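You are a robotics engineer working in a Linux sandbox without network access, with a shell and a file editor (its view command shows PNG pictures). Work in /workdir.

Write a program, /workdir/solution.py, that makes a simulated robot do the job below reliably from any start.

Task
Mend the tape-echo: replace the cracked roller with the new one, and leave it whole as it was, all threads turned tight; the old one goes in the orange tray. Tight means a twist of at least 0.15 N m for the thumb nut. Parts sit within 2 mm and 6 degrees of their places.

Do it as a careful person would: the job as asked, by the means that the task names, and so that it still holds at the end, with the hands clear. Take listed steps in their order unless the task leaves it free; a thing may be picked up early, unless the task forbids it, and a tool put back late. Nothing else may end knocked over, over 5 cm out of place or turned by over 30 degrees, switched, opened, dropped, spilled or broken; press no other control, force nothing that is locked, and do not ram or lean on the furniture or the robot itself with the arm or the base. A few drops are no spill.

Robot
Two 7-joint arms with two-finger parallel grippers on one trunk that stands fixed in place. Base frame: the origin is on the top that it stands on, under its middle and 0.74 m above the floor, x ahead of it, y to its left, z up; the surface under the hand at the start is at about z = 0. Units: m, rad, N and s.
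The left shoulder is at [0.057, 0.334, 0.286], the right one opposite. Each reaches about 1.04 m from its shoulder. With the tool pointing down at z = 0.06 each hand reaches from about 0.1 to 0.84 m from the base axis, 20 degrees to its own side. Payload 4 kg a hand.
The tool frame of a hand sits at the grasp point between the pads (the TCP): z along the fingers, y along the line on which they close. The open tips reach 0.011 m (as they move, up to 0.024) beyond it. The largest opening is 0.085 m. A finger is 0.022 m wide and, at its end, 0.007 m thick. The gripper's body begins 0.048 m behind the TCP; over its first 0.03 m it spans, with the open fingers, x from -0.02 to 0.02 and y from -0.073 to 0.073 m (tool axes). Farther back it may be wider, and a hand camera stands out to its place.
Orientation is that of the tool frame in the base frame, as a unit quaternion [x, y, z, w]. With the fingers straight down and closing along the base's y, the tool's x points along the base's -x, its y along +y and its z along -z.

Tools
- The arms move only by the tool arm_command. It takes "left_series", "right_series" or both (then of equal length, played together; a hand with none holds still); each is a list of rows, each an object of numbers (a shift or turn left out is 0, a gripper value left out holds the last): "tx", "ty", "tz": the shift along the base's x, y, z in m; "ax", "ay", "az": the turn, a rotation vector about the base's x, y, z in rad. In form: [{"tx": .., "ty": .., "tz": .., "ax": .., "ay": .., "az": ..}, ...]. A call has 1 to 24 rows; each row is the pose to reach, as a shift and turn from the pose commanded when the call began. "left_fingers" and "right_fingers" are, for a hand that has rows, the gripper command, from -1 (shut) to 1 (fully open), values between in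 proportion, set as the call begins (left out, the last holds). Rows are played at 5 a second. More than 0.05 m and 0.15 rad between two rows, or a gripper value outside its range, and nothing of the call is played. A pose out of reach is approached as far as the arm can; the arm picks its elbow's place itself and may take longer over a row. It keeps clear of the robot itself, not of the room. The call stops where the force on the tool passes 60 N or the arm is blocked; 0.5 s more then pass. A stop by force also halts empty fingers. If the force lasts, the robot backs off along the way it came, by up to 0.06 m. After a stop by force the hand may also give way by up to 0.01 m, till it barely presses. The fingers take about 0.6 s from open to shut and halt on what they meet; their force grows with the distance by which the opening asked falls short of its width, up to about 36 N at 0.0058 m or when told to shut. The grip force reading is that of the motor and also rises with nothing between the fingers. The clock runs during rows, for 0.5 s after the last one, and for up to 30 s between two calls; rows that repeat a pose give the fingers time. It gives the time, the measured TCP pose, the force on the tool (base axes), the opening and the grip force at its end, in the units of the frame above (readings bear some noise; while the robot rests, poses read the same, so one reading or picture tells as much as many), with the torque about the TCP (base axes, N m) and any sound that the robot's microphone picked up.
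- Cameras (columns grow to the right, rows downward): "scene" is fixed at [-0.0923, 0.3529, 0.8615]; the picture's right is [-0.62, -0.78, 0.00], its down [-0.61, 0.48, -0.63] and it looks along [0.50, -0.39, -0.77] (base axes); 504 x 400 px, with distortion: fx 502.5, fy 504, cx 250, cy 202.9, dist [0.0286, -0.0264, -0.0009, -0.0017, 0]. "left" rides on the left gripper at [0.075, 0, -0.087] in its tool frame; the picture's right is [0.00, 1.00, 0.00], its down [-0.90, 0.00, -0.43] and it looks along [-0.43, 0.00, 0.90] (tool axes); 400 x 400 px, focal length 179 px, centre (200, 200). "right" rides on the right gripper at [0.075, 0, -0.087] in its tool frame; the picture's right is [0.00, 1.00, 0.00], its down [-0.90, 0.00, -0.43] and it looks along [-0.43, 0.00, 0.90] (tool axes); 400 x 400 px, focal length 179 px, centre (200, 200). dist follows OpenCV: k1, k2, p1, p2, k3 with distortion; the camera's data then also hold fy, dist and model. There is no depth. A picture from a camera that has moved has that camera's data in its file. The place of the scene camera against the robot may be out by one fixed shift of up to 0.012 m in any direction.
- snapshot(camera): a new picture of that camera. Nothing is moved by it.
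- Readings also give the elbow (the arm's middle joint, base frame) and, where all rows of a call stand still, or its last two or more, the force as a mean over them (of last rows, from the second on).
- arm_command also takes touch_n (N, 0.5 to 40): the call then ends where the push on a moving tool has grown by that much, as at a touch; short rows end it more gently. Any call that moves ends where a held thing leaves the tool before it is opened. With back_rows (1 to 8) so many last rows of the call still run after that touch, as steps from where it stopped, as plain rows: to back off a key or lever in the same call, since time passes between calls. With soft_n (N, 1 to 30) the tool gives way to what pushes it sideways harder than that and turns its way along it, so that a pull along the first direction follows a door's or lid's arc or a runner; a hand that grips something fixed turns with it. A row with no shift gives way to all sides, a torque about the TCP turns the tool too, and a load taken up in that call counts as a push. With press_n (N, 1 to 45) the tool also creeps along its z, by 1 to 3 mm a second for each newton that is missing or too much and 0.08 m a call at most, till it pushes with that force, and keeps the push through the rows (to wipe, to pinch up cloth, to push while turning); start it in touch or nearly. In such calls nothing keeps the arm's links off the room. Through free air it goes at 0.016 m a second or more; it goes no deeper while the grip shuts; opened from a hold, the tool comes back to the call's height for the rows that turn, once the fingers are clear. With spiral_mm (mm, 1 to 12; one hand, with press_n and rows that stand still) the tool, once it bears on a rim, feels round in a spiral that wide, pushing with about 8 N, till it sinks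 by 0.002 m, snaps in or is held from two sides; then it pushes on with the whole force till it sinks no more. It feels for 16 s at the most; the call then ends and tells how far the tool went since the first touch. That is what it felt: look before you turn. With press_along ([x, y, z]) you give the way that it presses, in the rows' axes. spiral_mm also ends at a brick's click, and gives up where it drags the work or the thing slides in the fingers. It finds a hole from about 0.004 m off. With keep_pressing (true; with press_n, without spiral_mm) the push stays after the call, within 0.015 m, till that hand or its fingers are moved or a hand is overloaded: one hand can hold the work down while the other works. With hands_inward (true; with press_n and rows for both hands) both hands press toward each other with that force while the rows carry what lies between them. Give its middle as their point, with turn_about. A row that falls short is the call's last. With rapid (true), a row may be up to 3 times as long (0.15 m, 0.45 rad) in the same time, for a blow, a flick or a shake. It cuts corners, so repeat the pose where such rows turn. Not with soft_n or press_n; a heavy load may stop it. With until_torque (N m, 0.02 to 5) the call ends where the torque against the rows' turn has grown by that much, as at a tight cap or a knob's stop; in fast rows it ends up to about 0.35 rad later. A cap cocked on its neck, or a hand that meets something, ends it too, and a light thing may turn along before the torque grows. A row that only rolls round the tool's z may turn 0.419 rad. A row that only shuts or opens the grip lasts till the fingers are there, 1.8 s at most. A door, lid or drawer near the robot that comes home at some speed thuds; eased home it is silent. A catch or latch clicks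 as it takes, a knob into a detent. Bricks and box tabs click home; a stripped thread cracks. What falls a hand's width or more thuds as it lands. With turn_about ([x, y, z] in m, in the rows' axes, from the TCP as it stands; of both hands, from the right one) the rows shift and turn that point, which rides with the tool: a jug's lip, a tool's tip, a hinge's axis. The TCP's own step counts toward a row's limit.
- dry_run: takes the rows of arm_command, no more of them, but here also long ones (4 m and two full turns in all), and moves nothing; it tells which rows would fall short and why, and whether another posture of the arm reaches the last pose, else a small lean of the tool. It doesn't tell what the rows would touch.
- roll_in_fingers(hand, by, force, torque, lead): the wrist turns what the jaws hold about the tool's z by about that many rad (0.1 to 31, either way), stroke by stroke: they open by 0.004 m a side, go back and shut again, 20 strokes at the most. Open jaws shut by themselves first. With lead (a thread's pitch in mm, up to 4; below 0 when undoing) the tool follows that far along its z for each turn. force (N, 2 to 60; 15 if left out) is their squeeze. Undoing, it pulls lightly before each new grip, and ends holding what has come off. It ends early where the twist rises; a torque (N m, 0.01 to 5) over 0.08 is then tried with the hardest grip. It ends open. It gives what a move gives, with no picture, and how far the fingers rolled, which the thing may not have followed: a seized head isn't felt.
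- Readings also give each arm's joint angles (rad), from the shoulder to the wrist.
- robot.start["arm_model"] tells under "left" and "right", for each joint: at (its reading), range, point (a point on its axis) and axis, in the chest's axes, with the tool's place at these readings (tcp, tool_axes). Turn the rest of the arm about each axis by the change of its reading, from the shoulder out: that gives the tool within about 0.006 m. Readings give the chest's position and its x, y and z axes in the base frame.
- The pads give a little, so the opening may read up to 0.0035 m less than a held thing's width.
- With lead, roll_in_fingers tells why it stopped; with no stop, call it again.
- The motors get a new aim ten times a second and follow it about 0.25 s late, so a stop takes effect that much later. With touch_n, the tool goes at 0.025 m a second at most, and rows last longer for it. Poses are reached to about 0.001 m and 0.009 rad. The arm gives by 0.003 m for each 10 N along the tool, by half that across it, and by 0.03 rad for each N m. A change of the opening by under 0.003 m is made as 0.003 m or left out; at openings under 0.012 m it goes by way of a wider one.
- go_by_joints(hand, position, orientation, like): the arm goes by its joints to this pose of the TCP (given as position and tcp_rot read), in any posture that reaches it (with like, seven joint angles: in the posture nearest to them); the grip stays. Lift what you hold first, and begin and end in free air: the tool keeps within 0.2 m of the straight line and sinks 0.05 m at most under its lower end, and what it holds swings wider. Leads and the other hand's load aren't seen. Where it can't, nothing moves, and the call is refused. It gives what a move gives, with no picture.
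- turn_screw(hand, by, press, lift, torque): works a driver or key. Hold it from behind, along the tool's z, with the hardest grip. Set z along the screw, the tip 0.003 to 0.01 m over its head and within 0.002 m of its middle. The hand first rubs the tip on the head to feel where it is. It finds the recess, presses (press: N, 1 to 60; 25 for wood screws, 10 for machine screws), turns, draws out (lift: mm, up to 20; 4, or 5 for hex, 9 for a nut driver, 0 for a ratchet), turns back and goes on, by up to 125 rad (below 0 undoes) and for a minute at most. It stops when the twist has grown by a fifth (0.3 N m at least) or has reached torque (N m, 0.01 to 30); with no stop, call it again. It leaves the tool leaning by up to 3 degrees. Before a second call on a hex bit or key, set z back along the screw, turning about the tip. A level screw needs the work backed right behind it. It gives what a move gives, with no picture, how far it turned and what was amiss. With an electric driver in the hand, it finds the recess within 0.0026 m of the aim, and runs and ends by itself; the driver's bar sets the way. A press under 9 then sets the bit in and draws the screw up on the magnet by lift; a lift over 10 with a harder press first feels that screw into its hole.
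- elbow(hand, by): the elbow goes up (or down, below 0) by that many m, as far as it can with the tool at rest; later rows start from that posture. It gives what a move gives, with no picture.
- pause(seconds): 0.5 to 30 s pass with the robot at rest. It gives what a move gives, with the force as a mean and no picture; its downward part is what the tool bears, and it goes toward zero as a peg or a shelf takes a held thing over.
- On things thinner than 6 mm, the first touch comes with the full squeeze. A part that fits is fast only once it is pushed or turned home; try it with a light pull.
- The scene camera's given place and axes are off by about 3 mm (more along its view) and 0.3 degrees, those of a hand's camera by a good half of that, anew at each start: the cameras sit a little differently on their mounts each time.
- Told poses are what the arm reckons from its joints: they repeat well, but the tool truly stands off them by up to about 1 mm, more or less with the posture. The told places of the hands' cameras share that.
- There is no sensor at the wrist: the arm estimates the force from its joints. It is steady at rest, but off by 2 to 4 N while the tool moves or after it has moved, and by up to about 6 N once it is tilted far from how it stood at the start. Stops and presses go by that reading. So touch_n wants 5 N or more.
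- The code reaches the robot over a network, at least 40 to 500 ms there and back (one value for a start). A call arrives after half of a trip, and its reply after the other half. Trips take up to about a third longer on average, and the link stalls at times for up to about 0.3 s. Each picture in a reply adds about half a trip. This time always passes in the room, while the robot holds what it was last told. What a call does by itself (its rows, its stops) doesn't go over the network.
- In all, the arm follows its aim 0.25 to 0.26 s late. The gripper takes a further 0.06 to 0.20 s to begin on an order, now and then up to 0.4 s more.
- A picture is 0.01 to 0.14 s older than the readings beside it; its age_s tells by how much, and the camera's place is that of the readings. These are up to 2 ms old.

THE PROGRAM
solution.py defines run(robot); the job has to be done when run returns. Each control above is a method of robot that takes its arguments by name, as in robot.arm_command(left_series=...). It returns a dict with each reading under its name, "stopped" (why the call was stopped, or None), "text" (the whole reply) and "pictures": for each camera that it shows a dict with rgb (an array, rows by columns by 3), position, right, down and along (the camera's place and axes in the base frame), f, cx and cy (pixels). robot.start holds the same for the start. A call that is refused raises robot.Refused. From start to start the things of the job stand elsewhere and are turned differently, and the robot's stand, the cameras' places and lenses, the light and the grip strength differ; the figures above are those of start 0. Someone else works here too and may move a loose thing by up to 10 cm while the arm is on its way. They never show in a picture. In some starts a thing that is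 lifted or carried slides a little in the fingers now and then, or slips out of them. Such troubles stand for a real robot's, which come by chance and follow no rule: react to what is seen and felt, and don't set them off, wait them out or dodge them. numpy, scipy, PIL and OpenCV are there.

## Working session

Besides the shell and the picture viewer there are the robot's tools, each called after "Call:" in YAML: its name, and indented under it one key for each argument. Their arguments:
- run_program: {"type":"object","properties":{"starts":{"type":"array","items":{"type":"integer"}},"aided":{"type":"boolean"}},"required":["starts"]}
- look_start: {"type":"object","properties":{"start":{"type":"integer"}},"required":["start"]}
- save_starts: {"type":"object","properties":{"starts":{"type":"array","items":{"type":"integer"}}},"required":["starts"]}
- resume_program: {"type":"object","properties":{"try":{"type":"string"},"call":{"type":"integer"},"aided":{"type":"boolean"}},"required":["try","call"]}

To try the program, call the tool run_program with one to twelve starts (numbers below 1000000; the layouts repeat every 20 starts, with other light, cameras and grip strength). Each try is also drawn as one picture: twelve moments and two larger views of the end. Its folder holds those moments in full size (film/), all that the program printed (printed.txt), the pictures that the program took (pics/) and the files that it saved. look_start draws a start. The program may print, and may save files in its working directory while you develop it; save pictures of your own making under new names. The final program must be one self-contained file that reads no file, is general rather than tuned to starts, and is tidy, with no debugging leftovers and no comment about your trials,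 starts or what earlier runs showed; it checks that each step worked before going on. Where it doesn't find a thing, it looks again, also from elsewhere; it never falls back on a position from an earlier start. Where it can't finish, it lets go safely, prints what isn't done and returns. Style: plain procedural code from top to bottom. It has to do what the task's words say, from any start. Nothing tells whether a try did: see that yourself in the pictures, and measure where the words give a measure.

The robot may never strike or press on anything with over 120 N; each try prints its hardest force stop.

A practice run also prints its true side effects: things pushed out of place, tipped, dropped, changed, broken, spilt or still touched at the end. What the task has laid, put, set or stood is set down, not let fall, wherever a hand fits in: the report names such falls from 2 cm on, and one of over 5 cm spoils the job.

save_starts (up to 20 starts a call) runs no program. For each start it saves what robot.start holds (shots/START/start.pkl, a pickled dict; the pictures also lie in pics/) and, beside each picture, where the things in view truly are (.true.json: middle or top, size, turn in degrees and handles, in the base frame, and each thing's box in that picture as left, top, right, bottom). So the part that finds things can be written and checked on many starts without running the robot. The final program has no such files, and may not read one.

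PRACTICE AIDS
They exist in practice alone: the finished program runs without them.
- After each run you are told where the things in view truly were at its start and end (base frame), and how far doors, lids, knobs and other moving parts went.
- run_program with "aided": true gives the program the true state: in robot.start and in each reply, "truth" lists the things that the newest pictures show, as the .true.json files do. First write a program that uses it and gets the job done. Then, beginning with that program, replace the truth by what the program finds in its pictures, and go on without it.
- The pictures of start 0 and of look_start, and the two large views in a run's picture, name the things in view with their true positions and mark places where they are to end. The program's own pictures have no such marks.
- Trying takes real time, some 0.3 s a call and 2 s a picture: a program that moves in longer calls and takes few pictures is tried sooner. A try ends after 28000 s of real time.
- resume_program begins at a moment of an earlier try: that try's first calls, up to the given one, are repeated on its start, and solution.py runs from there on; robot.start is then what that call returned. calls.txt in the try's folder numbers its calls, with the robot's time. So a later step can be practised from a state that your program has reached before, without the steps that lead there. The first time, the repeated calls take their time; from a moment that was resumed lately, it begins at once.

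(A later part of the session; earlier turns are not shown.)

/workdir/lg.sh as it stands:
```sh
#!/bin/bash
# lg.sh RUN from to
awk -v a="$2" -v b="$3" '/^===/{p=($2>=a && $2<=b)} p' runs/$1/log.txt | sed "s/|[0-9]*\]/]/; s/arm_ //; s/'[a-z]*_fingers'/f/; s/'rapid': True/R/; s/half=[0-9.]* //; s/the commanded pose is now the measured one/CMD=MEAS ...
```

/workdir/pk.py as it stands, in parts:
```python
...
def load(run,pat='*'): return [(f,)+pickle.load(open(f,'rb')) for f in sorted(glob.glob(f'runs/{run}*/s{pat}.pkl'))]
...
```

```bash
cd /workdir; ./lg.sh 026_start48 15 15 200; ./lg.sh 026_start48 7 7 200 | grep -v "^[0-9]"
```

```text
=== 15 mend spacer (after call 446)
447 [679.4] r n2 [0.1607,-0.0557,0.1505] y=9.5 l=0.1 F=[-0.1,0.5,-1.5] g=0.0304 ff=0.1  
448 [680.4] r n2 [0.1589,-0.0547,0.1497] y=0.1 l=0.1 F=[-0.4,1.2,-0.8] g=0.0304 ff=0.0 {f: -0.28} 
449 [684.6] r n9 [0.1581,-0.0549,0.06] y=0.1 l=0.2 F=[0.6,0.5,0.2] g=0.0304 ff=0.0 {'touch_n': 15,f: -0.28} 
   SEE s087 spacer -> [0.1624,-0.0557,0.009,0.0] [None,0.57] err=[2.4,0.3] true=([0.16,-0.056,0.018],90) 0.1s
451 [685.7] r n1 [0.1634,-0.0556,0.0603] y=-0.0 l=0.2 F=[-0.3,0.9,-1.1] g=0.0304 ff=0.1 {f: -0.28} 
   SEE s088 spacer -> [0.1616,-0.0553,0.009,0.0] [0.52] err=[1.6,0.7] true=([0.16,-0.056,0.018],90) 0.1s
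453 [686.7] r n1 [0.1625,-0.0549,0.06] y=0.1 l=0.1 F=[0.1,0.6,-1.5] g=0.0304 ff=0.1 {f: -0.28} 
   SEE s089 spacer -> [0.162,-0.0555,0.009,0.0] [0.5] err=[2.0,0.5] true=([0.16,-0.056,0.018],90) 0.1s
455 [688.0] r n1 [0.1623,-0.0546,0.06] y=0.1 l=0.5 F=[-0.3,1.1,-0.8] g=0.0304 ff=0.0 {f: -0.28} 
   SEE s090 spacer -> [0.162,-0.0551,0.009,0.0] [0.52] err=[2.0,0.9] true=([0.16,-0.056,0.018],90) 0.1s
457 [689.4] r n1 [0.162,-0.0553,0.0532] y=0.1 l=0.2 F=[-0.3,0.4,-0.1] g=0.0264 ff=0.2 {f: -0.38} 
458 [691.1] r n5 [0.1619,-0.0555,0.033] y=0.1 l=0.2 F=[0.0,0.6,-0.2] g=0.0264 ff=0.0 {'touch_n': 10} 
459 [692.5] r n2 [0.162,-0.0555,0.0332] y=0.1 l=0.2 F=[0.0,1.4,0.7] g=0.0182 ff=44.0 {f: -1.0} 
460 [693.7] r n3 [0.1617,-0.0556,0.0612] y=0.1 l=0.4 F=[-0.3,1.1,0.0] g=0.0182 ff=44.3  
461 [694.5] r n1 [0.162,-0.0553,0.1045] y=0.1 l=0.2 F=[0.0,2.3,-1.2] g=0.0182 ff=44.1  
462 [695.5] r n2 [0.2073,-0.1112,0.1049] y=-0.3 l=0.0 F=[-0.4,0.9,0.2] g=0.0182 ff=43.8  
463 [696.3] r n1 [0.2073,-0.1109,0.1015] y=-0.3 l=0.0 F=[-0.4,0.3,0.6] g=0.0182 ff=43.9  
464 [698.3] r n7 [0.2068,-0.1109,0.0833] y=0.2 l=0.0 F=[-0.6,-0.4,0.5] g=0.0182 ff=44.1 {'touch_n': 7} ["stopped in row 7 (right hand): the force on the tool changed by as much as was asked; the comma
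465 [699.5] r n2 [0.2069,-0.1109,0.0832] y=0.2 l=0.0 F=[-0.7,-0.2,-0.4] g=0.0267 ff=0.2 {f: -0.38} 
466 [700.3] r n1 [0.2072,-0.1106,0.1132] y=0.2 l=0.2 F=[-0.4,-0.2,-1.4] g=0.0267 ff=0.0  
467 [701.6] r n1 [0.2073,-0.1106,0.1101] y=0.2 l=0.1 F=[0.1,0.2,-0.7] g=0.0307 ff=0.2 {f: -0.28} 
   SEE s091 spacer -> [0.2068,-0.1109,0.059,0.0] [None,0.53] err=[1.8,0.1] true=([0.205,-0.111,0.068],90) 0.1s
469 [702.6] r n1 [0.2073,-0.1105,0.1101] y=0.2 l=0.1 F=[-0.1,0.2,-0.4] g=0.0307 ff=0.0 {f: -0.28} 
   SEE s092 spacer -> [0.2068,-0.1109,0.059,0.0] [None,0.53] err=[1.8,0.1] true=([0.205,-0.111,0.068],90) 0.1s
471 [704.5] r n5 [0.2073,-0.1106,0.0918] y=-0.2 l=0.0 F=[0.2,-0.1,1.0] g=0.0307 ff=0.1 {'touch_n': 10} 
472 [705.9] r n2 [0.2074,-0.1106,0.0916] y=-0.2 l=0.1 F=[0.1,-0.1,0.9] g=0.0182 ff=43.8 {f: -1.0} 
473 [707.0] r n2 [0.2074,-0.1106,0.0916] y=-0.2 l=0.1 F=[0.1,-0.2,0.9] g=0.0267 ff=0.0 {f: -0.38} 
474 [708.4] r n1 [0.2061,-0.1115,0.1095] y=0.2 l=0.6 F=[0.5,-0.8,0.9] g=0.0307 ff=0.1 {f: -0.28} 
   SEE s093 spacer -> [0.2068,-0.1101,0.059,0.0] [None,0.51] err=[1.8,0.9] true=([0.205,-0.111,0.068],90) 0.1s
476 [709.4] r n1 [0.2069,-0.1097,0.1104] y=-0.2 l=0.1 F=[0.1,-0.6,0.5] g=0.0307 ff=0.0 {f: -0.28} 
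   SEE s094 spacer -> [0.2068,-0.1105,0.059,0.0] [None,0.53] err=[1.8,0.5] true=([0.205,-0.111,0.068],90) 0.1s
478 [711.0] r n1 [0.2065,-0.1106,0.1032] y=-0.2 l=0.1 F=[1.3,-0.1,0.9] g=0.0267 ff=0.0 {f: -0.38} 
479 [712.6] r n5 [0.2067,-0.1106,0.083] y=0.3 l=0.1 F=[0.9,1.5,0.8] g=0.0267 ff=0.0 {'touch_n': 10} 
480 [714.0] r n2 [0.2066,-0.1107,0.0833] y=0.3 l=0.1 F=[0.0,1.0,0.7] g=0.0182 ff=43.7 {f: -1.0} 
481 [715.2] r n3 [0.2073,-0.1103,0.1115] y=0.3 l=0.1 F=[0.3,0.4,-0.8] g=0.0182 ff=43.5  
482 [716.0] r n1 [0.2066,-0.11,0.1463] y=0.2 l=0.0 F=[-0.5,1.1,-1.4] g=0.0182 ff=43.4  
483 [718.4] r n7 [0.3148,-0.1941,0.1463] y=-150.3 l=0.3 F=[-0.5,1.1,-1.9] g=0.0182 ff=43.7 {R} 
484 [719.2] r n1 [0.3133,-0.1936,0.1011] y=-150.1 l=0.2 F=[0.2,-0.6,0.1] g=0.0182 ff=43.9  
485 [721.1] r n7 [0.3144,-0.1939,0.0834] y=-150.1 l=0.2 F=[-0.4,2.0,0.6] g=0.0182 ff=43.9 {'touch_n': 7} ["stopped in row 7 (right hand): the force on the tool changed by as much as was asked; the com
486 [722.3] r n2 [0.3144,-0.1939,0.0833] y=-150.1 l=0.2 F=[-0.3,2.2,0.0] g=0.0264 ff=0.1 {f: -0.38} 
487 [723.1] r n1 [0.3146,-0.1938,0.1138] y=-150.0 l=0.4 F=[-0.6,1.9,-1.5] g=0.0264 ff=0.0  
488 [724.3] r n2 [0.3147,-0.1938,0.1136] y=-150.0 l=0.3 F=[-0.8,1.9,-1.3] g=0.0343 ff=0.1 {f: -0.19} 
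489 [726.5] r n8 [0.3139,-0.1936,0.0834] y=-150.0 l=0.3 F=[0.1,1.4,0.8] g=0.0343 ff=0.1 {'touch_n': 10} 
490 [727.7] r n2 [0.3146,-0.1941,0.0834] y=-150.0 l=0.3 F=[0.1,1.5,0.4] g=0.0182 ff=44.2 {f: -1.0} 
491 [729.1] r n2 [0.3145,-0.1941,0.0834] y=-150.0 l=0.3 F=[-0.1,1.5,0.4] g=0.0343 ff=0.2 {f: -0.19} 
492 [730.1] r n2 [0.3147,-0.1931,0.0832] y=-113.9 l=0.1 F=[-1.5,0.1,-0.7] g=0.0343 ff=0.0 {R} 
493 [731.3] r n2 [0.3147,-0.1931,0.0832] y=-114.0 l=0.1 F=[-1.3,0.5,0.0] g=0.0056 ff=42.3 {f: -1.0} 
494 [732.1] r n1 [0.314,-0.1934,0.1015] y=-114.0 l=0.1 F=[-0.2,0.4,-2.8] g=0.0056 ff=42.5  
495 [733.2] r n2 [0.3145,-0.1932,0.1015] y=-149.9 l=0.1 F=[-0.3,1.2,-0.5] g=0.0056 ff=42.3 {R} 
496 [735.2] r n7 [0.3138,-0.1945,0.0833] y=-149.9 l=0.2 F=[0.1,0.0,-0.1] g=0.0056 ff=42.6 {'touch_n': 7} ["stopped in row 7 (right hand): the force on the tool changed by as much as was asked; the com
497 [736.3] r n2 [0.3145,-0.1938,0.0831] y=-149.9 l=0.2 F=[0.0,-0.8,-0.8] g=0.0267 ff=0.0 {f: -0.38} 
498 [737.1] r n1 [0.3141,-0.1941,0.114] y=-150.0 l=0.2 F=[0.1,1.4,-0.8] g=0.0267 ff=0.1  
499 [738.9] r n4 [0.3147,-0.194,0.1129] y=-60.0 l=0.7 F=[0.5,2.0,-1.0] g=0.0267 ff=0.0 {R} 
500 [740.4] r n4 [0.3095,-0.1837,0.1106] y=-60.0 l=25.0 F=[-0.6,0.5,0.4] g=0.0307 ff=0.0 {f: -0.28} 
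501 [742.4] r n7 [0.3086,-0.185,0.0851] y=-60.1 l=25.0 F=[0.1,0.2,1.3] g=0.0307 ff=0.1 {'touch_n': 7} 
502 [743.8] r n2 [0.3087,-0.1846,0.0855] y=-60.1 l=24.9 F=[0.9,1.1,1.3] g=0.0175 ff=44.0 {f: -1.0} 
503 [744.8] r n2 [0.3093,-0.1845,0.104] y=-60.0 l=24.9 F=[0.1,0.7,-1.9] g=0.0175 ff=43.8  
504 [747.9] r n12 [0.3225,-0.2066,0.0991] y=-60.0 l=64.9 F=[0.9,1.3,-2.0] g=0.0175 ff=43.7  
505 [750.1] r n6 [0.3215,-0.2064,0.0791] y=-61.5 l=65.2 F=[1.4,0.4,-0.1] g=0.0175 ff=43.8 {'touch_n': 7} ["stopped in row 6 (right hand): the force on the tool changed by as much as was asked; the com
506 [751.3] r n2 [0.3215,-0.2065,0.0791] y=-61.5 l=65.2 F=[1.3,0.1,-1.0] g=0.0264 ff=0.0 {f: -0.38} 
507 [752.1] r n1 [0.3221,-0.2071,0.1147] y=-60.2 l=64.4 F=[0.8,1.5,-2.4] g=0.0264 ff=0.1  
508 [755.1] r n12 [0.3098,-0.1846,0.1191] y=-60.3 l=24.7 F=[-0.6,1.7,-1.3] g=0.0264 ff=0.0  
   AFTER QUARTER spacer [([0.039,-0.11,0.062],0,53.0)]
510 [756.6] r n4 [0.3089,-0.1847,0.1188] y=-60.0 l=0.3 F=[-0.8,1.4,-1.1] g=0.0264 ff=0.1  
511 [757.4] r n1 [0.309,-0.185,0.1506] y=-60.0 l=0.4 F=[0.7,0.0,-1.3] g=0.0264 ff=0.1  
512 [759.1] r n4 [0.3148,-0.1939,0.1497] y=-150.2 l=0.4 F=[0.2,-0.1,-1.3] g=0.0304 ff=0.1 {R,f: -0.28} 
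513 [761.2] r n4 [0.3141,-0.1936,0.1098] y=-149.9 l=0.2 F=[-0.1,1.9,1.3] g=0.0304 ff=0.1 {'touch_n': 15,f: -0.28} 
   SEE s096 spacer -> [0.3135,-0.1909,0.059,0.0] [None,0.68] err=[0.5,0.1] true=([0.313,-0.191,0.062],0) 0.1s
515 [762.3] r n1 [0.3137,-0.1914,0.1099] y=-149.9 l=0.2 F=[0.5,1.5,0.7] g=0.0304 ff=0.1 {f: -0.28} 
   SEE s097 spacer -> [0.3131,-0.1909,0.059,0.0] [None,0.67] err=[0.1,0.1] true=([0.313,-0.191,0.062],0) 0.1s
517 [764.1] r n5 [0.3131,-0.1912,0.0908] y=-149.7 l=0.4 F=[1.9,0.7,1.3] g=0.0304 ff=0.1 {'touch_n': 10} 
518 [765.5] r n2 [0.3131,-0.1912,0.0909] y=-149.7 l=0.4 F=[2.0,0.8,1.4] g=0.0 ff=35.0 {f: -1.0} 
519 [766.9] r n2 [0.313,-0.1912,0.0908] y=-149.7 l=0.4 F=[1.8,0.9,1.3] g=0.0267 ff=0.0 {f: -0.38} 
520 [768.2] r n1 [0.3131,-0.1908,0.1103] y=-149.9 l=0.3 F=[0.6,0.3,-1.4] g=0.0347 ff=0.0 {f: -0.19} 
   SEE s098 spacer -> [0.3133,-0.1909,0.059,0.0] [None,0.66] err=[0.3,0.1] true=([0.313,-0.191,0.062],0) 0.1s
522 [769.3] r n1 [0.3129,-0.191,0.11] y=-149.9 l=0.4 F=[0.4,1.0,-1.0] g=0.0347 ff=0.0 {f: -0.19} 
   SEE s099 spacer -> [0.3133,-0.1905,0.059,0.0] [None,0.66] err=[0.3,0.5] true=([0.313,-0.191,0.062],0) 0.1s
524 [770.9] r n1 [0.3133,-0.1908,0.1033] y=-149.9 l=0.4 F=[-0.3,0.8,0.5] g=0.0307 ff=0.1 {f: -0.28} 
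525 [772.5] r n5 [0.3131,-0.1907,0.0836] y=-149.8 l=0.3 F=[0.1,0.5,0.0] g=0.0307 ff=0.1 {'touch_n': 10} 
526 [773.9] r n2 [0.3131,-0.1907,0.0837] y=-149.8 l=0.3 F=[0.3,0.7,0.2] g=0.0175 ff=43.8 {f: -1.0} 
527 [775.0] r n3 [0.3133,-0.1903,0.1118] y=-149.9 l=0.3 F=[-0.9,-0.1,-2.4] g=0.0175 ff=43.9  
528 [775.9] r n1 [0.3133,-0.1909,0.147] y=-150.0 l=0.3 F=[0.3,-0.8,-2.1] g=0.0175 ff=43.9  
529 [777.4] r n3 [0.2067,-0.1264,0.1465] y=-179.8 l=0.4 F=[-0.1,1.6,-1.1] g=0.0175 ff=43.4 {R} 
530 [778.4] r n2 [0.2074,-0.1257,0.1015] y=-180.1 l=0.3 F=[-0.2,1.0,0.0] g=0.0175 ff=43.9  
531 [780.3] r n7 [0.2075,-0.1254,0.0836] y=-180.1 l=0.3 F=[-0.8,0.8,0.7] g=0.0175 ff=44.1 {'touch_n': 7} ["stopped in row 7 (right hand): the force on the tool changed by as much as was asked; the com
532 [781.5] r n2 [0.2074,-0.1255,0.0835] y=-180.1 l=0.1 F=[-0.6,0.4,-0.1] g=0.0304 ff=0.0 {f: -0.28} 
533 [782.3] r n1 [0.2074,-0.1253,0.1144] y=-180.1 l=0.3 F=[0.2,0.4,-3.1] g=0.0304 ff=0.0  
=== 7 mend right nut (after call 214)
   SEE s037 right nut -> None [None,None] err=None true=([0.166,0.014,0.021],90) 0.1s
   SEE s038 right nut -> None [None,None,None,None,None] err=None true=([0.166,0.014,0.021],90) 2.5s
   SEE s039 right nut -> [0.1627,0.0148,0.009,0.0] [None,0.28,None,None] err=[-3.3,0.8] true=([0.166,0.014,0.021],90) 2.3s
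   SEE s040 right nut -> [0.1671,0.016,0.009,0.0] [0.29] err=[1.1,2.0] true=([0.166,0.014,0.021],90) 0.1s
   SEE s041 right nut -> [0.1679,0.0152,0.009,0.0] [0.31] err=[1.9,1.2] true=([0.166,0.014,0.021],90) 0.1s
   SEE s042 right nut -> [0.1679,0.0156,0.009,0.0] [0.29] err=[1.9,1.6] true=([0.166,0.014,0.021],90) 0.1s
   SEE s043 right nut -> [0.1675,0.0152,0.009,0.0] [0.3] err=[1.5,1.2] true=([0.166,0.014,0.021],90) 0.1s
   SEE s044 right nut -> [0.2099,-0.0141,0.059,0.0] [None,0.25] err=[3.9,0.9] true=([0.206,-0.015,0.071],90) 0.1s
   SEE s045 right nut -> [0.2095,-0.0141,0.059,0.0] [None,0.26] err=[3.5,0.9] true=([0.206,-0.015,0.071],90) 0.1s
   SEE s046 right nut -> [0.2073,-0.0153,0.059,0.0] [None,0.3] err=[0.3,0.7] true=([0.207,-0.016,0.071],90) 0.2s
   SEE s047 right nut -> None [None,None] err=None true=([0.207,-0.016,0.071],90) 0.1s
   SEE s048 right nut -> None [None,None,None,None,None] err=None true=([0.207,-0.016,0.071],90) 2.4s
   SEE s049 right nut -> None [None,None,None,None,None] err=None true=([0.207,-0.016,0.071],90) 2.6s
   SEE s050 right nut -> None [None,None,None,None] err=None true=([0.207,0.03,0.071],90) 2.3s
   SEE s051 right nut -> None [None,None,None,None,None] err=None true=([0.207,-0.016,0.071],90) 2.7s
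   SEE s052 right nut -> None [None,None,None,None,None] err=None true=([0.207,-0.016,0.071],90) 2.6s
   SEE s053 right nut -> None [None,None,None,None] err=None true=([0.207,0.03,0.071],90) 2.2s
   SEE s054 right nut -> None [None,None,None,None,None,None] err=None true=([0.207,-0.016,0.071],90) 3.2s
PRINT Mishap in mend right nut: the right nut was not found.
PRINT GAVE UP mend right nut
```

```bash
cd /workdir; grep -n "SABOT\|AFTER QUARTER\|Mishap\|===" runs/026_start40/log.txt | cut -c1-200; ./lg.sh 026_start40 4 4 170 | head -90
```

```text
1:=== 0 spread the arms (after call 0)
4:=== 1 find the echo (after call 2)
17:=== 2 take the left nut off (after call 15)
46:=== 3 tip left nut (after call 43)
70:   AFTER QUARTER left nut [([-0.02, -0.022, 0.11], 90, 150.0), ([-0.012, -0.081, 0.105], 0, -90.0)]
81:SABOTAGED left nut 1 [0.271 0.072 0.098 1.622] [-0.    -0.001] [([-0.006, 0.056, 0.11], 90, -177.0), ([-0.012, -0.081, 0.105], 0, -90.0)]
82:=== 4 mend left nut (after call 78)
164:PRINT Mishap in mend left nut: the fingers missed the left nut.
167:=== 4 mend left nut (after call 161)
184:PRINT Mishap in mend left nut: the fingers missed the left nut.
187:=== 4 mend left nut (after call 179)
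210:PRINT Mishap in mend left nut: the fingers missed the left nut.
213:=== 4 mend left nut (after call 203)
228:PRINT Mishap in mend left nut: the fingers missed the left nut.
231:=== 4 mend left nut (after call 219)
264:PRINT Mishap in mend left nut: the fingers met something over the left nut.
267:=== 5 take the right nut off (after call 252)
297:=== 6 tip right nut (after call 281)
321:   AFTER QUARTER right nut [([-0.067, 0.111, 0.071], 90, 90.0), ([-0.012, -0.026, 0.11], 90, 150.0)]
333:SABOTAGED right nut 1 [ 0.224  0.134  0.059 -0.431] [-0.022 -0.002] [([-0.068, 0.12, 0.071], 90, 96.0), ([-0.049, 0.113, 0.071], 90, 65.0)]
334:=== 7 mend right nut (after call 317)
372:PRINT Mishap in mend right nut: something is in the way under the right nut.
380:=== 7 mend right nut (after call 361)
459:PRINT Mishap in mend right nut: the right nut was not found.
462:=== 8 measure the echo again (after call 440)
467:=== 9 take the cover off (after call 444)
482:=== 10 take the cap off (after call 458)
498:=== 11 tip cap (after call 473)
523:   AFTER QUARTER cap [([0.043, 0.112, 0.067], 90, -30.0)]
535:SABOTAGED cap 1 [ 0.207 -0.098  0.059 -0.636] [0.024 0.06 ] [([-0.067, -0.117, 0.067], 90, -125.0)]
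536:=== 12 mend cap (after call 510)
580:=== 13 take the spacer off (after call 554)
596:=== 14 tip spacer (after call 569)
621:   AFTER QUARTER spacer [([0.04, 0.113, 0.068], 90, -27.0)]
633:SABOTAGED spacer 1 [0.21  0.016 0.059 0.399] [0.002 0.003] [([-0.063, -0.004, 0.068], 90, -65.0)]
634:=== 15 mend spacer (after call 606)
696:   AFTER QUARTER spacer [([0.039, 0.111, 0.062], 0, 173.0)]
721:=== 16 tip cap (after call 692)
748:   AFTER QUARTER cap [([0.045, 0.114, 0.064], 180, -58.0)]
758:   AFTER QUARTER cap [([0.037, 0.108, 0.067], 90, -31.0)]
770:SABOTAGED cap 2 [ 0.218 -0.087  0.059  0.84 ] [-0.033  0.005] [([-0.06, -0.111, 0.067], 90, -42.0)]
771:=== 17 mend cap (after call 741)
775:PRINT Mishap in mend cap: the hand met something on its way down.
777:=== 17 mend cap (after call 745)
779:PRINT Mishap in mend cap: the hand met something on its way down.
781:=== 17 mend cap (after call 747)
783:PRINT Mishap in mend cap: the hand met something on its way down.
785:=== 17 mend cap (after call 749)
787:PRINT Mishap in mend cap: the hand met something on its way down.
789:=== 17 mend cap (after call 751)
791:PRINT Mishap in mend cap: the hand met something on its way down.
=== 4 mend left nut (after call 78)
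79 [168.0] l n6 [0.2707,0.0704,0.1567] y=-45.1 l=0.5 F=[-0.7,0.4,0.3] g=0.0357 ff=0.1 {R,f: -0.16} 
   SEE s012 left nut -> [0.2703,0.0762,0.098,0.0] [0.33] err=[1.3,1.2] true=([0.269,0.075,0.11],90) 0.1s
81 [168.9] l n1 [0.2708,0.0764,0.1576] y=-44.9 l=0.1 F=[0.4,-0.7,0.5] g=0.0357 ff=0.0 {f: -0.16} 
   SEE s013 left nut -> [0.2659,0.0694,0.098,0.0] [0.31,None] err=[-3.1,-5.6] true=([0.269,0.075,0.11],90) 0.1s
83 [169.8] l n1 [0.2658,0.0691,0.1573] y=-44.9 l=0.1 F=[1.0,1.2,-0.1] g=0.0357 ff=0.0 {f: -0.16} 
   SEE s014 left nut -> [0.2663,0.0694,0.098,0.0] [0.36] err=[-2.7,-5.6] true=([0.269,0.075,0.11],90) 0.0s
85 [170.9] l n2 [0.266,0.0693,0.1566] y=-60.4 l=0.1 F=[-0.5,1.3,-3.0] g=0.0357 ff=0.0 {f: -0.16} 
   SEE s015 left nut -> [0.2721,0.0738,0.098,0.0] [0.33] err=[3.1,-1.2] true=([0.269,0.075,0.11],90) 0.0s
87 [171.8] l n1 [0.2717,0.0738,0.1567] y=-60.3 l=0.1 F=[-1.9,0.5,-2.0] g=0.0357 ff=0.0 {f: -0.16} 
   SEE s016 left nut -> [0.2693,0.0734,0.098,0.0] [None,0.32] err=[0.3,-1.6] true=([0.269,0.075,0.11],90) 0.1s
89 [172.8] l n1 [0.2694,0.0733,0.1566] y=-59.8 l=0.4 F=[-1.4,0.4,-2.2] g=0.0357 ff=0.0 {f: -0.16} 
   SEE s017 left nut -> [0.2713,0.0742,0.098,0.0] [0.32] err=[2.3,-0.8] true=([0.269,0.075,0.11],90) 0.0s
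91 [173.7] l n1 [0.2709,0.0743,0.1577] y=-60.3 l=0.1 F=[-1.0,0.7,-2.4] g=0.0357 ff=0.0 {f: -0.16} 
   SEE s018 left nut -> [0.2733,0.069,0.098,0.0] [None,0.32] err=[4.3,-6.0] true=([0.269,0.075,0.11],90) 0.1s
93 [174.6] l n1 [0.2731,0.0686,0.1564] y=-60.3 l=0.1 F=[-0.4,2.3,-0.9] g=0.0357 ff=0.0 {f: -0.16} 
   SEE s019 left nut -> [0.2693,0.075,0.098,0.0] [None,0.31] err=[0.3,-0.0] true=([0.269,0.075,0.11],90) 0.1s
95 [175.6] l n1 [0.2732,0.069,0.17] y=-60.3 l=0.1 F=[0.1,2.2,-1.2] g=0.0357 ff=0.1  
96 [176.8] l n3 [0.306,0.0692,0.1699] y=0.6 l=0.1 F=[0.9,2.1,-0.6] g=0.0853 ff=0.0 {R,f: 1.0} 
   SEE s020 left nut -> [0.2712,0.0786,0.098,0.0] [None,None,0.26,0.33,None] err=[2.2,3.6] true=([0.269,0.075,0.11],90) 2.6s
98 [180.7] l n4 [0.2711,0.0783,0.1566] y=-75.2 l=0.4 F=[0.2,-0.1,0.0] g=0.0357 ff=0.0 {R,f: -0.16} 
   SEE s021 left nut -> [0.2648,0.0726,0.098,0.0] [None,0.31,None] err=[-4.2,-2.4] true=([0.269,0.075,0.11],90) 0.2s
100 [181.7] l n1 [0.2653,0.073,0.1573] y=-74.9 l=0.5 F=[-0.1,0.0,-1.2] g=0.0357 ff=0.0 {f: -0.16} 
   SEE s022 left nut -> [0.2648,0.073,0.098,0.0] [0.29] err=[-4.2,-2.0] true=([0.269,0.075,0.11],90) 0.1s
102 [183.1] l n1 [0.2642,0.0732,0.1438] y=-74.9 l=0.3 F=[0.6,-0.9,-1.3] g=0.0316 ff=0.0 {f: -0.26} 
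103 [184.7] l n5 [0.2648,0.0726,0.1241] y=-75.0 l=0.3 F=[0.6,0.0,1.2] g=0.0316 ff=0.0 {'touch_n': 10} 
104 [186.0] l n2 [0.2647,0.0727,0.1242] y=-74.9 l=0.3 F=[0.6,0.4,1.1] g=0.0245 ff=42.7 {f: -1.0} 
105 [187.2] l n3 [0.2648,0.0732,0.1525] y=-75.0 l=0.4 F=[1.2,-0.9,-2.1] g=0.0231 ff=43.2  
106 [188.6] l n4 [0.2084,0.0795,0.1482] y=-0.0 l=0.5 F=[-0.3,-0.5,-0.1] g=0.0231 ff=43.4 {R} 
107 [189.6] l n2 [0.2069,0.0792,0.1029] y=-0.2 l=0.2 F=[0.1,-0.1,-0.5] g=0.0231 ff=43.0  
108 [191.5] l n7 [0.2077,0.0788,0.0854] y=-0.2 l=0.3 F=[-0.1,-0.5,0.7] g=0.0231 ff=42.6 {'touch_n': 7} ["stopped in row 7 (left hand): the force on the tool changed by as
109 [192.7] l n2 [0.2082,0.0796,0.0852] y=-0.2 l=0.3 F=[-0.1,-1.0,-0.2] g=0.032 ff=0.1 {f: -0.26} 
110 [193.4] l n1 [0.2076,0.0794,0.1151] y=-0.3 l=0.3 F=[0.5,0.1,-1.3] g=0.032 ff=0.0  
111 [194.7] l n1 [0.2078,0.0798,0.1185] y=-0.1 l=0.4 F=[0.4,1.7,-0.9] g=0.036 ff=0.1 {f: -0.16} 
   SEE s023 left nut -> [0.2026,0.0951,0.059,0.0] [None,0.26] err=[-5.4,15.1] true=([0.208,0.08,0.071],90) 0.1s
113 [195.7] l n1 [0.2078,0.0795,0.1505] y=-0.1 l=0.3 F=[1.1,0.9,-1.5] g=0.036 ff=0.0  
114 [196.4] l n1 [0.2029,0.0956,0.1501] y=-0.1 l=0.4 F=[1.0,-1.0,-0.8] g=0.036 ff=0.0 {f: -0.16} 
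115 [198.2] l n4 [0.2022,0.0954,0.1182] y=-0.1 l=0.5 F=[-0.8,0.0,0.1] g=0.036 ff=0.2 {'touch_n': 15,f: -0.16} 
   SEE s024 left nut -> [0.2134,0.0807,0.059,0.0] [None,0.31] err=[5.4,0.7] true=([0.208,0.08,0.071],90) 0.1s
117 [199.2] l n1 [0.2027,0.0956,0.1501] y=-0.0 l=0.5 F=[0.6,0.3,-1.7] g=0.036 ff=0.2  
118 [200.0] l n1 [0.2131,0.0804,0.1498] y=-0.1 l=0.5 F=[0.5,-0.5,-0.3] g=0.036 ff=0.0 {f: -0.16} 
119 [201.8] l n4 [0.2133,0.0807,0.1177] y=0.0 l=0.2 F=[0.1,-0.3,0.1] g=0.036 ff=0.2 {'touch_n': 15,f: -0.16} 
   SEE s025 left nut -> None [None] err=None true=([0.208,0.08,0.071],90) 0.1s
121 [202.9] l n2 [0.2137,0.0809,0.1702] y=0.0 l=0.2 F=[0.1,0.0,-1.5] g=0.036 ff=0.1  
122 [204.2] l n1 [0.248,0.08,0.1701] y=-0.1 l=0.2 F=[-0.5,-0.7,-1.6] g=0.0853 ff=0.1 {f: 1.0} 
   SEE s026 left nut -> None [None,None,None,None,None] err=None true=([0.208,0.08,0.071],90) 2.8s
124 [208.1] l n2 [0.2645,0.0191,0.169] y=-0.1 l=0.5 F=[0.1,0.5,-0.6] g=0.0853 ff=0.0 {f: 1.0} 
   SEE s027 left nut -> None [None,None,None,None,None] err=None true=([0.208,0.08,0.071],90) 2.7s
126 [212.1] l n4 [0.2641,0.1699,0.1699] y=-0.1 l=0.6 F=[1.5,-0.1,-1.0] g=0.0853 ff=0.0 {f: 1.0} 
   SEE s028 left nut -> [0.2049,0.0784,0.059,0.0] [None,None,0.25,None,None] err=[-3.1,-1.6] true=([0.208,0.08,0.071],90) 2.8s
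128 [216.0] l n3 [0.2041,0.0782,0.1501] y=0.0 l=0.7 F=[1.1,1.9,0.4] g=0.0357 ff=0.0 {f: -0.16} 
129 [217.8] l n4 [0.2048,0.0786,0.1181] y=0.0 l=0.1 F=[-0.3,1.7,-1.3] g=0.0357 ff=0.1 {'touch_n': 15,f: -0.16} 
   SEE s029 left nut -> [0.2145,0.0648,0.059,0.0] [None,0.3] err=[6.5,-15.2] true=([0.208,0.08,0.071],90) 0.2s
131 [219.0] l n1 [0.205,0.0784,0.15] y=0.0 l=0.3 F=[-1.5,0.4,-2.5] g=0.0357 ff=0.0  
132 [219.7] l n1 [0.2147,0.0646,0.1496] y=0.0 l=0.5 F=[-0.9,1.1,-0.2] g=0.0357 ff=0.1 {f: -0.16} 
133 [221.6] l n4 [0.2147,0.0647,0.1181] y=0.1 l=0.1 F=[-0.3,-1.7,1.4] g=0.0357 ff=0.0 {'touch_n': 15,f: -0.16} 
   SEE s030 left nut -> [0.2025,0.0516,0.059,0.0] [0.38] err=[-5.5,-28.4] true=([0.208,0.08,0.071],90) 0.1s
135 [222.5] l n1 [0.2142,0.0652,0.1503] y=0.1 l=0.3 F=[0.6,-0.6,-1.1] g=0.0357 ff=0.0  
136 [223.2] l n1 [0.2026,0.0515,0.15] y=0.1 l=0.6 F=[1.6,-0.2,-1.4] g=0.0357 ff=0.0 {f: -0.16} 
137 [225.1] l n4 [0.203,0.0515,0.1184] y=0.0 l=0.5 F=[-0.5,1.6,0.4] g=0.0357 ff=0.1 {'touch_n': 15,f: -0.16} 
   SEE s031 left nut -> [0.2025,0.05,0.059,0.0] [None,0.36] err=[-5.5,-30.0] true=([0.208,0.08,0.071],90) 0.1s
139 [226.8] l n5 [0.2027,0.049,0.102] y=0.0 l=0.5 F=[-0.9,-0.9,6.3] g=0.0357 ff=0.0 {'touch_n': 10} 
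140 [228.2] l n2 [0.2026,0.0517,0.0999] y=0.0 l=0.5 F=[-1.3,-0.2,0.0] g=0.0 ff=33.9 {f: -1.0} 
141 [229.6] l n2 [0.2026,0.0517,0.0998] y=0.0 l=0.5 F=[-1.5,-0.1,-0.5] g=0.032 ff=0.1 {f: -0.26} 
142 [230.5] l n2 [0.2023,0.0504,0.0921] y=0.0 l=0.1 F=[-0.6,-0.3,0.3] g=0.032 ff=0.1 {'touch_n': 10} 
143 [231.8] l n2 [0.2023,0.0505,0.0921] y=-0.5 l=0.1 F=[-0.2,-0.2,0.2] g=0.0 ff=34.1 {f: -1.0} 
144 [233.0] l n2 [0.2028,0.0503,0.0922] y=-0.5 l=0.1 F=[-0.5,-0.3,-0.1] g=0.032 ff=0.0 {f: -0.26} 
145 [234.3] l n1 [0.2026,0.0506,0.1185] y=0.0 l=0.1 F=[-0.7,1.6,-0.6] g=0.0401 ff=0.0 {f: -0.07} 
   SEE s032 left nut -> [0.2017,0.05,0.059,0.0] [None,0.38] err=[-6.3,-81.0] true=([0.208,0.131,0.071],90) 0.1s
147 [235.2] l n1 [0.202,0.0493,0.1185] y=0.0 l=0.1 F=[-0.9,2.0,-0.4] g=0.0401 ff=0.0 {f: -0.07} 
   SEE s033 left nut -> [0.2013,0.0652,0.059,0.0] [None,0.4] err=[-6.7,-65.8] true=([0.208,0.131,0.071],90) 0.1s
149 [236.2] l n1 [0.202,0.0499,0.1504] y=0.0 l=0.1 F=[0.8,0.3,-1.4] g=0.0401 ff=0.0  
150 [237.2] l n1 [0.2012,0.0645,0.1503] y=-0.1 l=0.5 F=[0.0,-0.1,-2.2] g=0.0401 ff=0.0 {f: -0.07} 
151 [239.0] l n4 [0.201,0.0651,0.1173] y=0.0 l=0.1 F=[0.0,0.4,0.9] g=0.0401 ff=0.2 {'touch_n': 15,f: -0.07} 
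   SEE s034 left nut -> [0.2021,0.0516,0.059,0.0] [None,0.4] err=[-5.9,-79.4] true=([0.208,0.131,0.071],90) 0.1s
153 [240.0] l n1 [0.2012,0.0649,0.1498] y=-0.1 l=0.4 F=[0.9,1.9,-1.8] g=0.0401 ff=0.0  
154 [240.7] l n1 [0.2023,0.0514,0.1499] y=-0.1 l=0.2 F=[0.7,1.8,-1.7] g=0.0401 ff=0.1 {f: -0.07} 
155 [242.6] l n4 [0.2026,0.0518,0.1181] y=-0.1 l=0.2 F=[-0.5,-0.1,-1.2] g=0.0401 ff=0.1 {'touch_n': 15,f: -0.07} 
   SEE s035 left nut -> [0.2025,0.05,0.059,0.0] [None,0.39] err=[-5.5,-81.0] true=([0.208,0.131,0.071],90) 0.1s
157 [244.0] l n1 [0.2025,0.0508,0.1055] y=-0.1 l=0.4 F=[-0.1,0.6,-0.3] g=0.036 ff=0.1 {f: -0.16} 
158 [245.8] l n6 [0.202,0.051,0.085] y=-0.1 l=0.6 F=[0.6,-0.6,-0.2] g=0.036 ff=0.0 {'touch_n': 10} 
159 [247.1] l n2 [0.202,0.051,0.085] y=-0.1 l=0.6 F=[0.7,-0.5,-0.5] g=0.0 ff=34.4 {f: -1.0} 
PRINT Mishap in mend left nut: the fingers missed the left nut.
160 [248.3] l n2 [0.202,0.051,0.085] y=-0.1 l=0.6 F=[0.7,-0.5,-0.5] g=0.0119 ff=0.1 {f: -0.72} 
161 [249.6] l n4 [0.2023,0.0508,0.1499] y=-0.1 l=0.3 F=[-0.8,0.2,-2.1] g=0.0119 ff=0.0  
=== 4 mend left nut (after call 161)
162 [250.9] l n3 [0.2021,0.0505,0.1501] y=60.3 l=0.5 F=[-0.9,0.2,-1.6] g=0.036 ff=0.1 {R,f: -0.16} 
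163 [252.8] l n4 [0.2024,0.0511,0.1174] y=60.0 l=0.1 F=[0.8,-0.3,-0.6] g=0.036 ff=0.2 {'touch_n': 15,f: -0.16} 
   SEE s036 left nut -> [0.2059,0.044,0.059,0.0] [None,0.33] err=[-2.1,-87.0] true=([0.208,0.131,0.071],90) 0.2s
165 [253.8] l n1 [0.2065,0.0438,0.1178] y=60.0 l=0.2 F=[-0.5,0.1,-0.1] g=0.036 ff=0.1 {f: -0.16} 
```

```bash
cd /workdir; cat pk.py | head -40; python3 - <<'E'
import pickle, numpy as np, cv2
ims=[]
for k in (23,25,30,34,36,38):
    p,t,s=pickle.load(open(f'runs/026_start40/s{k:03d}.pkl','rb'))
    im=np.asarray(p['rgb']).copy()
    ims.append(cv2.resize(im,(600,600),interpolation=cv2.INTER_CUBIC))
cv2.imwrite('v/a.png',np.vstack([np.hstack(ims[:3]),np.hstack(ims[3:])])[...,::-1])
E
```

```text
import pickle,glob,numpy as np
from PIL import Image, ImageDraw
def load(run,pat='*'): return [(f,)+pickle.load(open(f,'rb')) for f in sorted(glob.glob(f'runs/{run}*/s{pat}.pkl'))]
def mont(items,out,sc=2,cols=3,crop=None,rot=True):
    ims=[]
    for name,rgb in items:
        im=Image.fromarray(np.ascontiguousarray(rgb))
        if rot: im=im.rotate(180)
        if crop: im=im.crop(crop)
        im=im.resize((int(im.width*sc),int(im.height*sc)),Image.BICUBIC)
        ImageDraw.Draw(im).text((3,3),name,fill=(255,255,0)); ims.append(im)
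    w=max(i.width for i in ims); h=max(i.height for i in ims)
    W=Image.new('RGB',(w*cols,h*((len(ims)+cols-1)//cols)))
    for k,i in enumerate(ims): W.paste(i,((k%cols)*w,(k//cols)*h))
    W.save(out)
import cv2
def proj(p,X):
    d=np.asarray(X,float)-p['position']
    z=d@p['along']
    return np.stack([p['cx']+p['f']*(d@p['right'])/z, p['cy']+p.get('fy',p['f'])*(d@p['down'])/z],-1)
def rect(p,c,z,half,res,off=-0.5):
    xs=np.arange(half[0],-half[0],-res); ys=np.arange(half[1],-half[1],-res)
    X=np.stack(np.broadcast_arrays(c[0]+xs[:,None],c[1]+ys[None,:],z),-1)
    uv=(proj(p,X)+off).astype(np.float32)
    return cv2.remap(p['rgb'],uv[...,0],uv[...,1],cv2.INTER_CUBIC)
def grid(im,half,res,step=0.01):
    im=im.copy()
    for x in np.arange(-0.2,0.2,step):
        for y in np.arange(-0.2,0.2,step):
            cv2.circle(im,(int(round((half[1]-y)/res)),int(round((half[0]-x)/res))),1 if abs(x)+abs(y)>1e-6 else 3,(0,255,255),-1)
    return im
```

View /workdir/v/a.png

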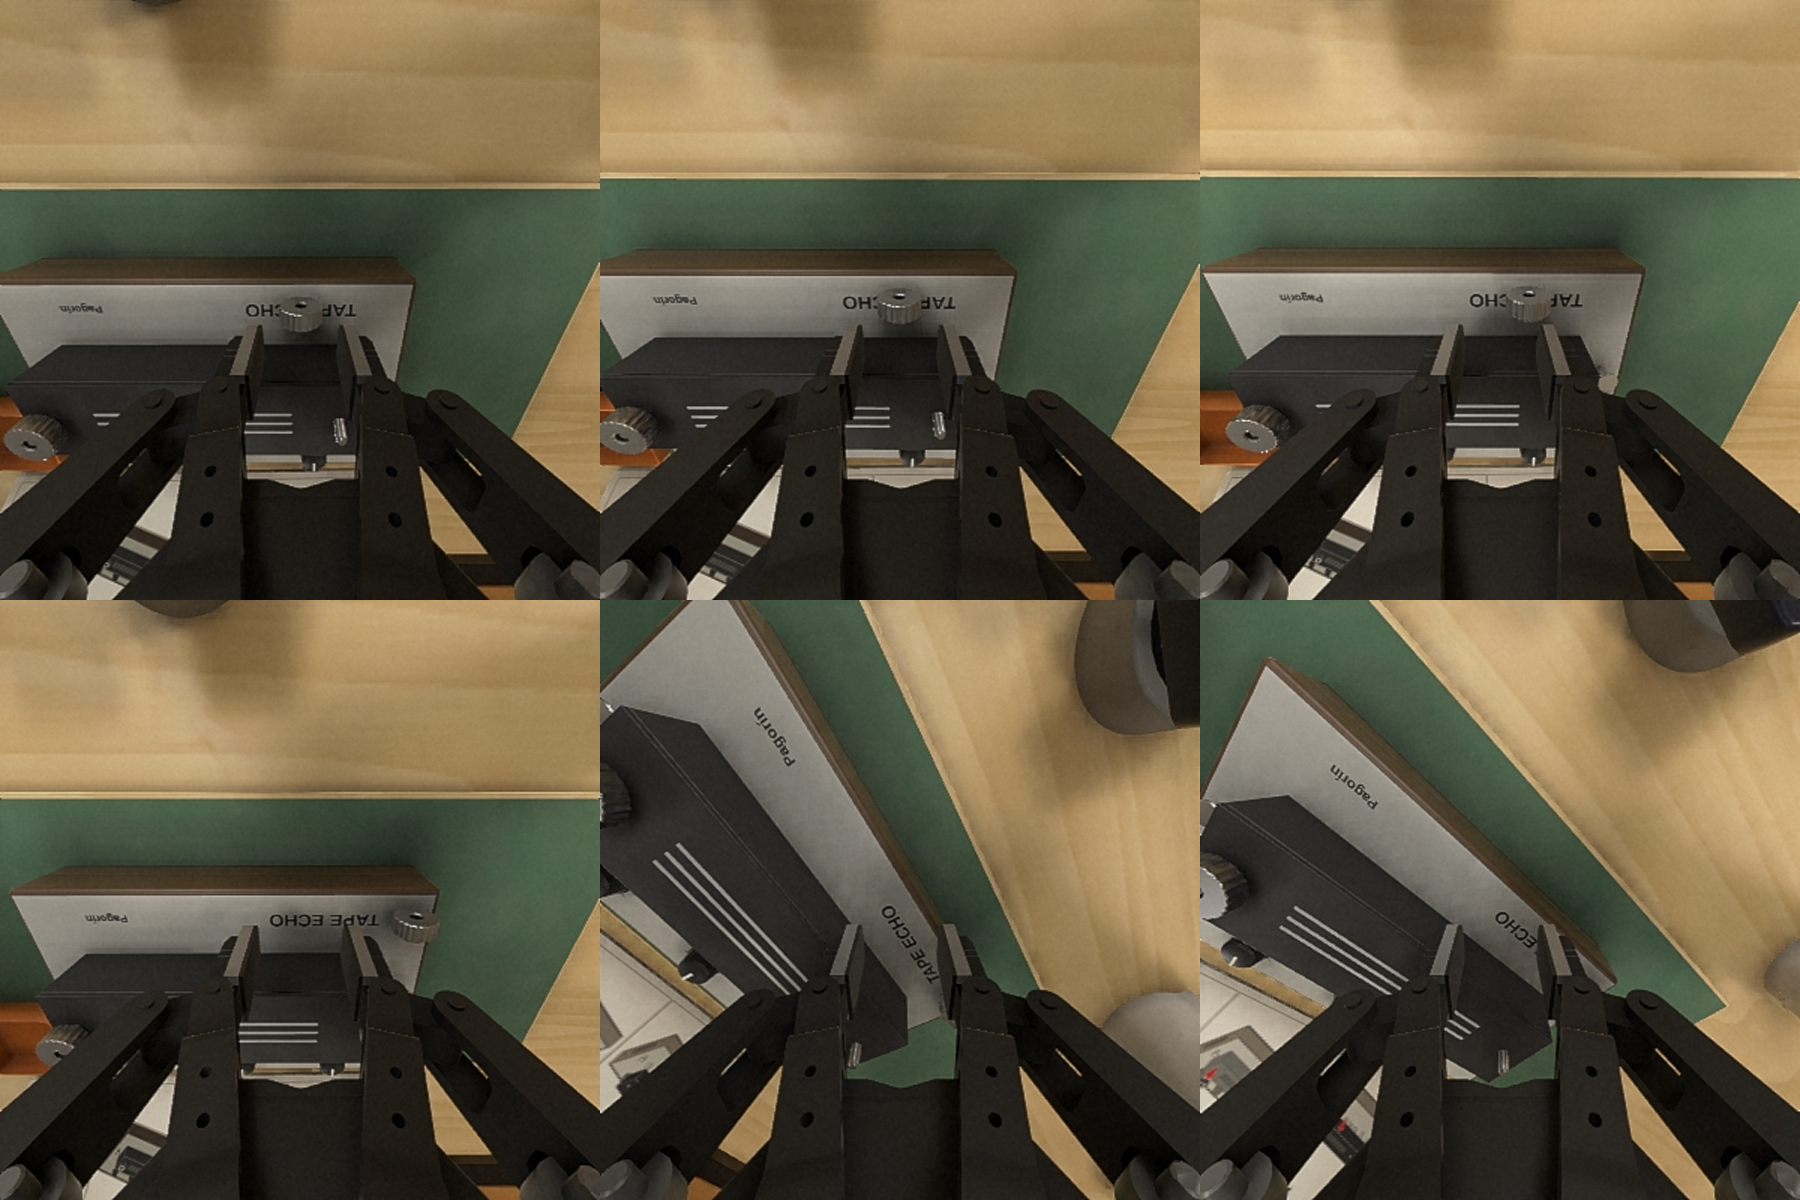

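```bash
cd /workdir; cat side2.py | head -60; ls runs | tr '\n' ' '; nproc; for r in runs/*; do n=$(ls $r/s*.pkl 2>/dev/null | wc -l); [ $n -gt 0 ] && echo -n "$r:$n "; done
```

```text
from side1 import *
res=pickle.load(open('v/res.pk','rb'))
def draw(o,b,sc=3):
    p=pickle.load(open(f'{o[0]}/s{o[1]}.pkl','rb'))[0]
    part=PARTS[o[2]]; r,h=part['width']/2,(part['height']-part['hem'])/2
    c=np.array([b[1],b[2],o[4][2]+r]); u,a=[np.append(v,0) for v in turned(b[3]).T]
    u0,v0=pk.proj(p,o[6]).round().astype(int)
    im=cv2.resize(np.pad(np.asarray(p['rgb']),((24,24),(24,24),(0,0)))[v0:v0+48,u0:u0+48],None,fx=sc,fy=sc,interpolation=cv2.INTER_CUBIC)
    for e in (-1,1):
        for t in np.arange(16)*np.pi/8:
            q=(pk.proj(p,c+e*h*a+r*(np.cos(t)*u+np.sin(t)*np.array([0,0,1])))-[u0-24,v0-24])*sc
            cv2.circle(im,tuple(q.round().astype(int).tolist()),1,(0,255,255) if e>0 else (0,255,0),-1)
    return (f"{o[0][-2:]} {o[1]} {b[0]:.2f}",im)
sel=[(o,b) for o,b,up in res if 75<o[7]<105]
nuts=[x for x in sel if 'nut' in x[0][2]]; rest=[x for x in sel if 'nut' not in x[0][2]]
pk.mont([draw(*x) for x in nuts+rest[::3]],'v/a.png',sc=1,cols=10,rot=False)
002_start0 003_start0 004_start0 005_start0 006_start0 006_start8 007_start1 007_start11 007_start12 007_start14 007_start16 007_start17 007_start2 007_start3 007_start4 007_start6 007_start7 007_start8 008_start0 009_start0 010_start0 011_start0 012_start20 012_start22 012_start28 012_start37 013_start31 013_start42 013_start45 013_start48 014_start61 014_start63 014_start69 014_start76 015_start64 015_start66 015_start67 015_start70 015_start72 015_start73 015_start74 015_start75 015_start78 015_start79 015_start80 015_start82 016_start40 016_start41 016_start43 016_start44 016_start46 016_start47 016_start49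 016_start50 016_start51 016_start52 016_start53 016_start54 017_start20 017_start21 017_start22 017_start23 017_start24 017_start25 017_start27 017_start28 017_start29 017_start31 017_start33 017_start36 018_start100 018_start101 018_start102 018_start103 018_start104 018_start105 018_start106 018_start107 018_start108 018_start109 018_start110 018_start111 019_start20 019_start21 019_start22 019_start23 019_start24 019_start25 019_start28 019_start29 019_start31 019_start36 020_start40 020_start41 020_start42 020_start43 020_start44 020_start45 020_start46 020_start48 020_start51 020_start56 021_start41 021_start42 021_start46 021_start51 021_start52 021_start53 021_start54 021_start55 021_start57 021_start58 022_start112 022_start113 022_start114 022_start115 022_start116 022_start117 022_start118 022_start119 022_start120 022_start121 023_start112 024_start112 025_start122 025_start123 025_start124 025_start125 025_start126 025_start127 025_start128 025_start129 025_start130 025_start131 025_start134 025_start136 026_start40 026_start48 2
runs/006_start0:28 runs/006_start8:10 runs/007_start1:10 runs/007_start11:10 runs/007_start12:10 runs/007_start14:10 runs/007_start16:10 runs/007_start17:10 runs/007_start2:10 runs/007_start3:10 runs/007_start4:10 runs/007_start6:10 runs/007_start7:10 runs/007_start8:10 runs/008_start0:23 runs/009_start0:23 runs/010_start0:17 runs/011_start0:14 runs/012_start20:54 runs/012_start22:57 runs/012_start28:51 runs/012_start37:49 runs/013_start31:51 runs/013_start42:51 runs/013_start45:51 runs/013_start48:55 runs/014_start61:48 runs/014_start63:45 runs/014_start69:49 runs/014_start76:51 runs/015_start64:46 runs/015_start66:45 runs/015_start67:45 runs/015_start70:51 runs/015_start72:50 runs/015_start73:46 runs/015_start74:45 runs/015_start75:45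 runs/015_start78:45 runs/015_start79:49 runs/015_start80:45 runs/015_start82:46 runs/016_start40:61 runs/016_start41:71 runs/016_start43:57 runs/016_start44:72 runs/016_start46:89 runs/016_start47:73 runs/016_start49:30 runs/016_start50:75 runs/016_start51:28 runs/016_start52:71 runs/016_start53:74 runs/016_start54:66 runs/017_start20:39 runs/017_start21:59 runs/017_start22:52 runs/017_start23:35 runs/017_start24:29 runs/017_start25:29 runs/017_start27:26 runs/017_start28:47 runs/017_start29:135 runs/017_start31:31 runs/017_start33:45 runs/017_start36:41 runs/018_start100:45 runs/018_start101:45 runs/018_start102:45 runs/018_start103:45 runs/018_start104:57 runs/018_start105:46 runs/018_start106:46 runs/018_start107:45 runs/018_start108:45 runs/018_start109:45 runs/018_start110:45 runs/018_start111:53 runs/019_start20:81 runs/019_start21:79 runs/019_start22:78 runs/019_start23:82 runs/019_start24:84 runs/019_start25:82 runs/019_start28:77 runs/019_start29:80 runs/019_start31:18 runs/019_start36:65 runs/020_start40:89 runs/020_start41:54 runs/020_start42:50 runs/020_start43:93 runs/020_start44:89 runs/020_start45:51 runs/020_start46:51 runs/020_start48:57 runs/020_start51:43 runs/020_start56:93 runs/021_start41:77 runs/021_start42:84 runs/021_start46:93 runs/021_start51:103 runs/021_start52:83 runs/021_start53:39 runs/021_start54:112 runs/021_start55:55 runs/021_start57:84 runs/021_start58:98 runs/026_start40:127 runs/026_start48:101 
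```

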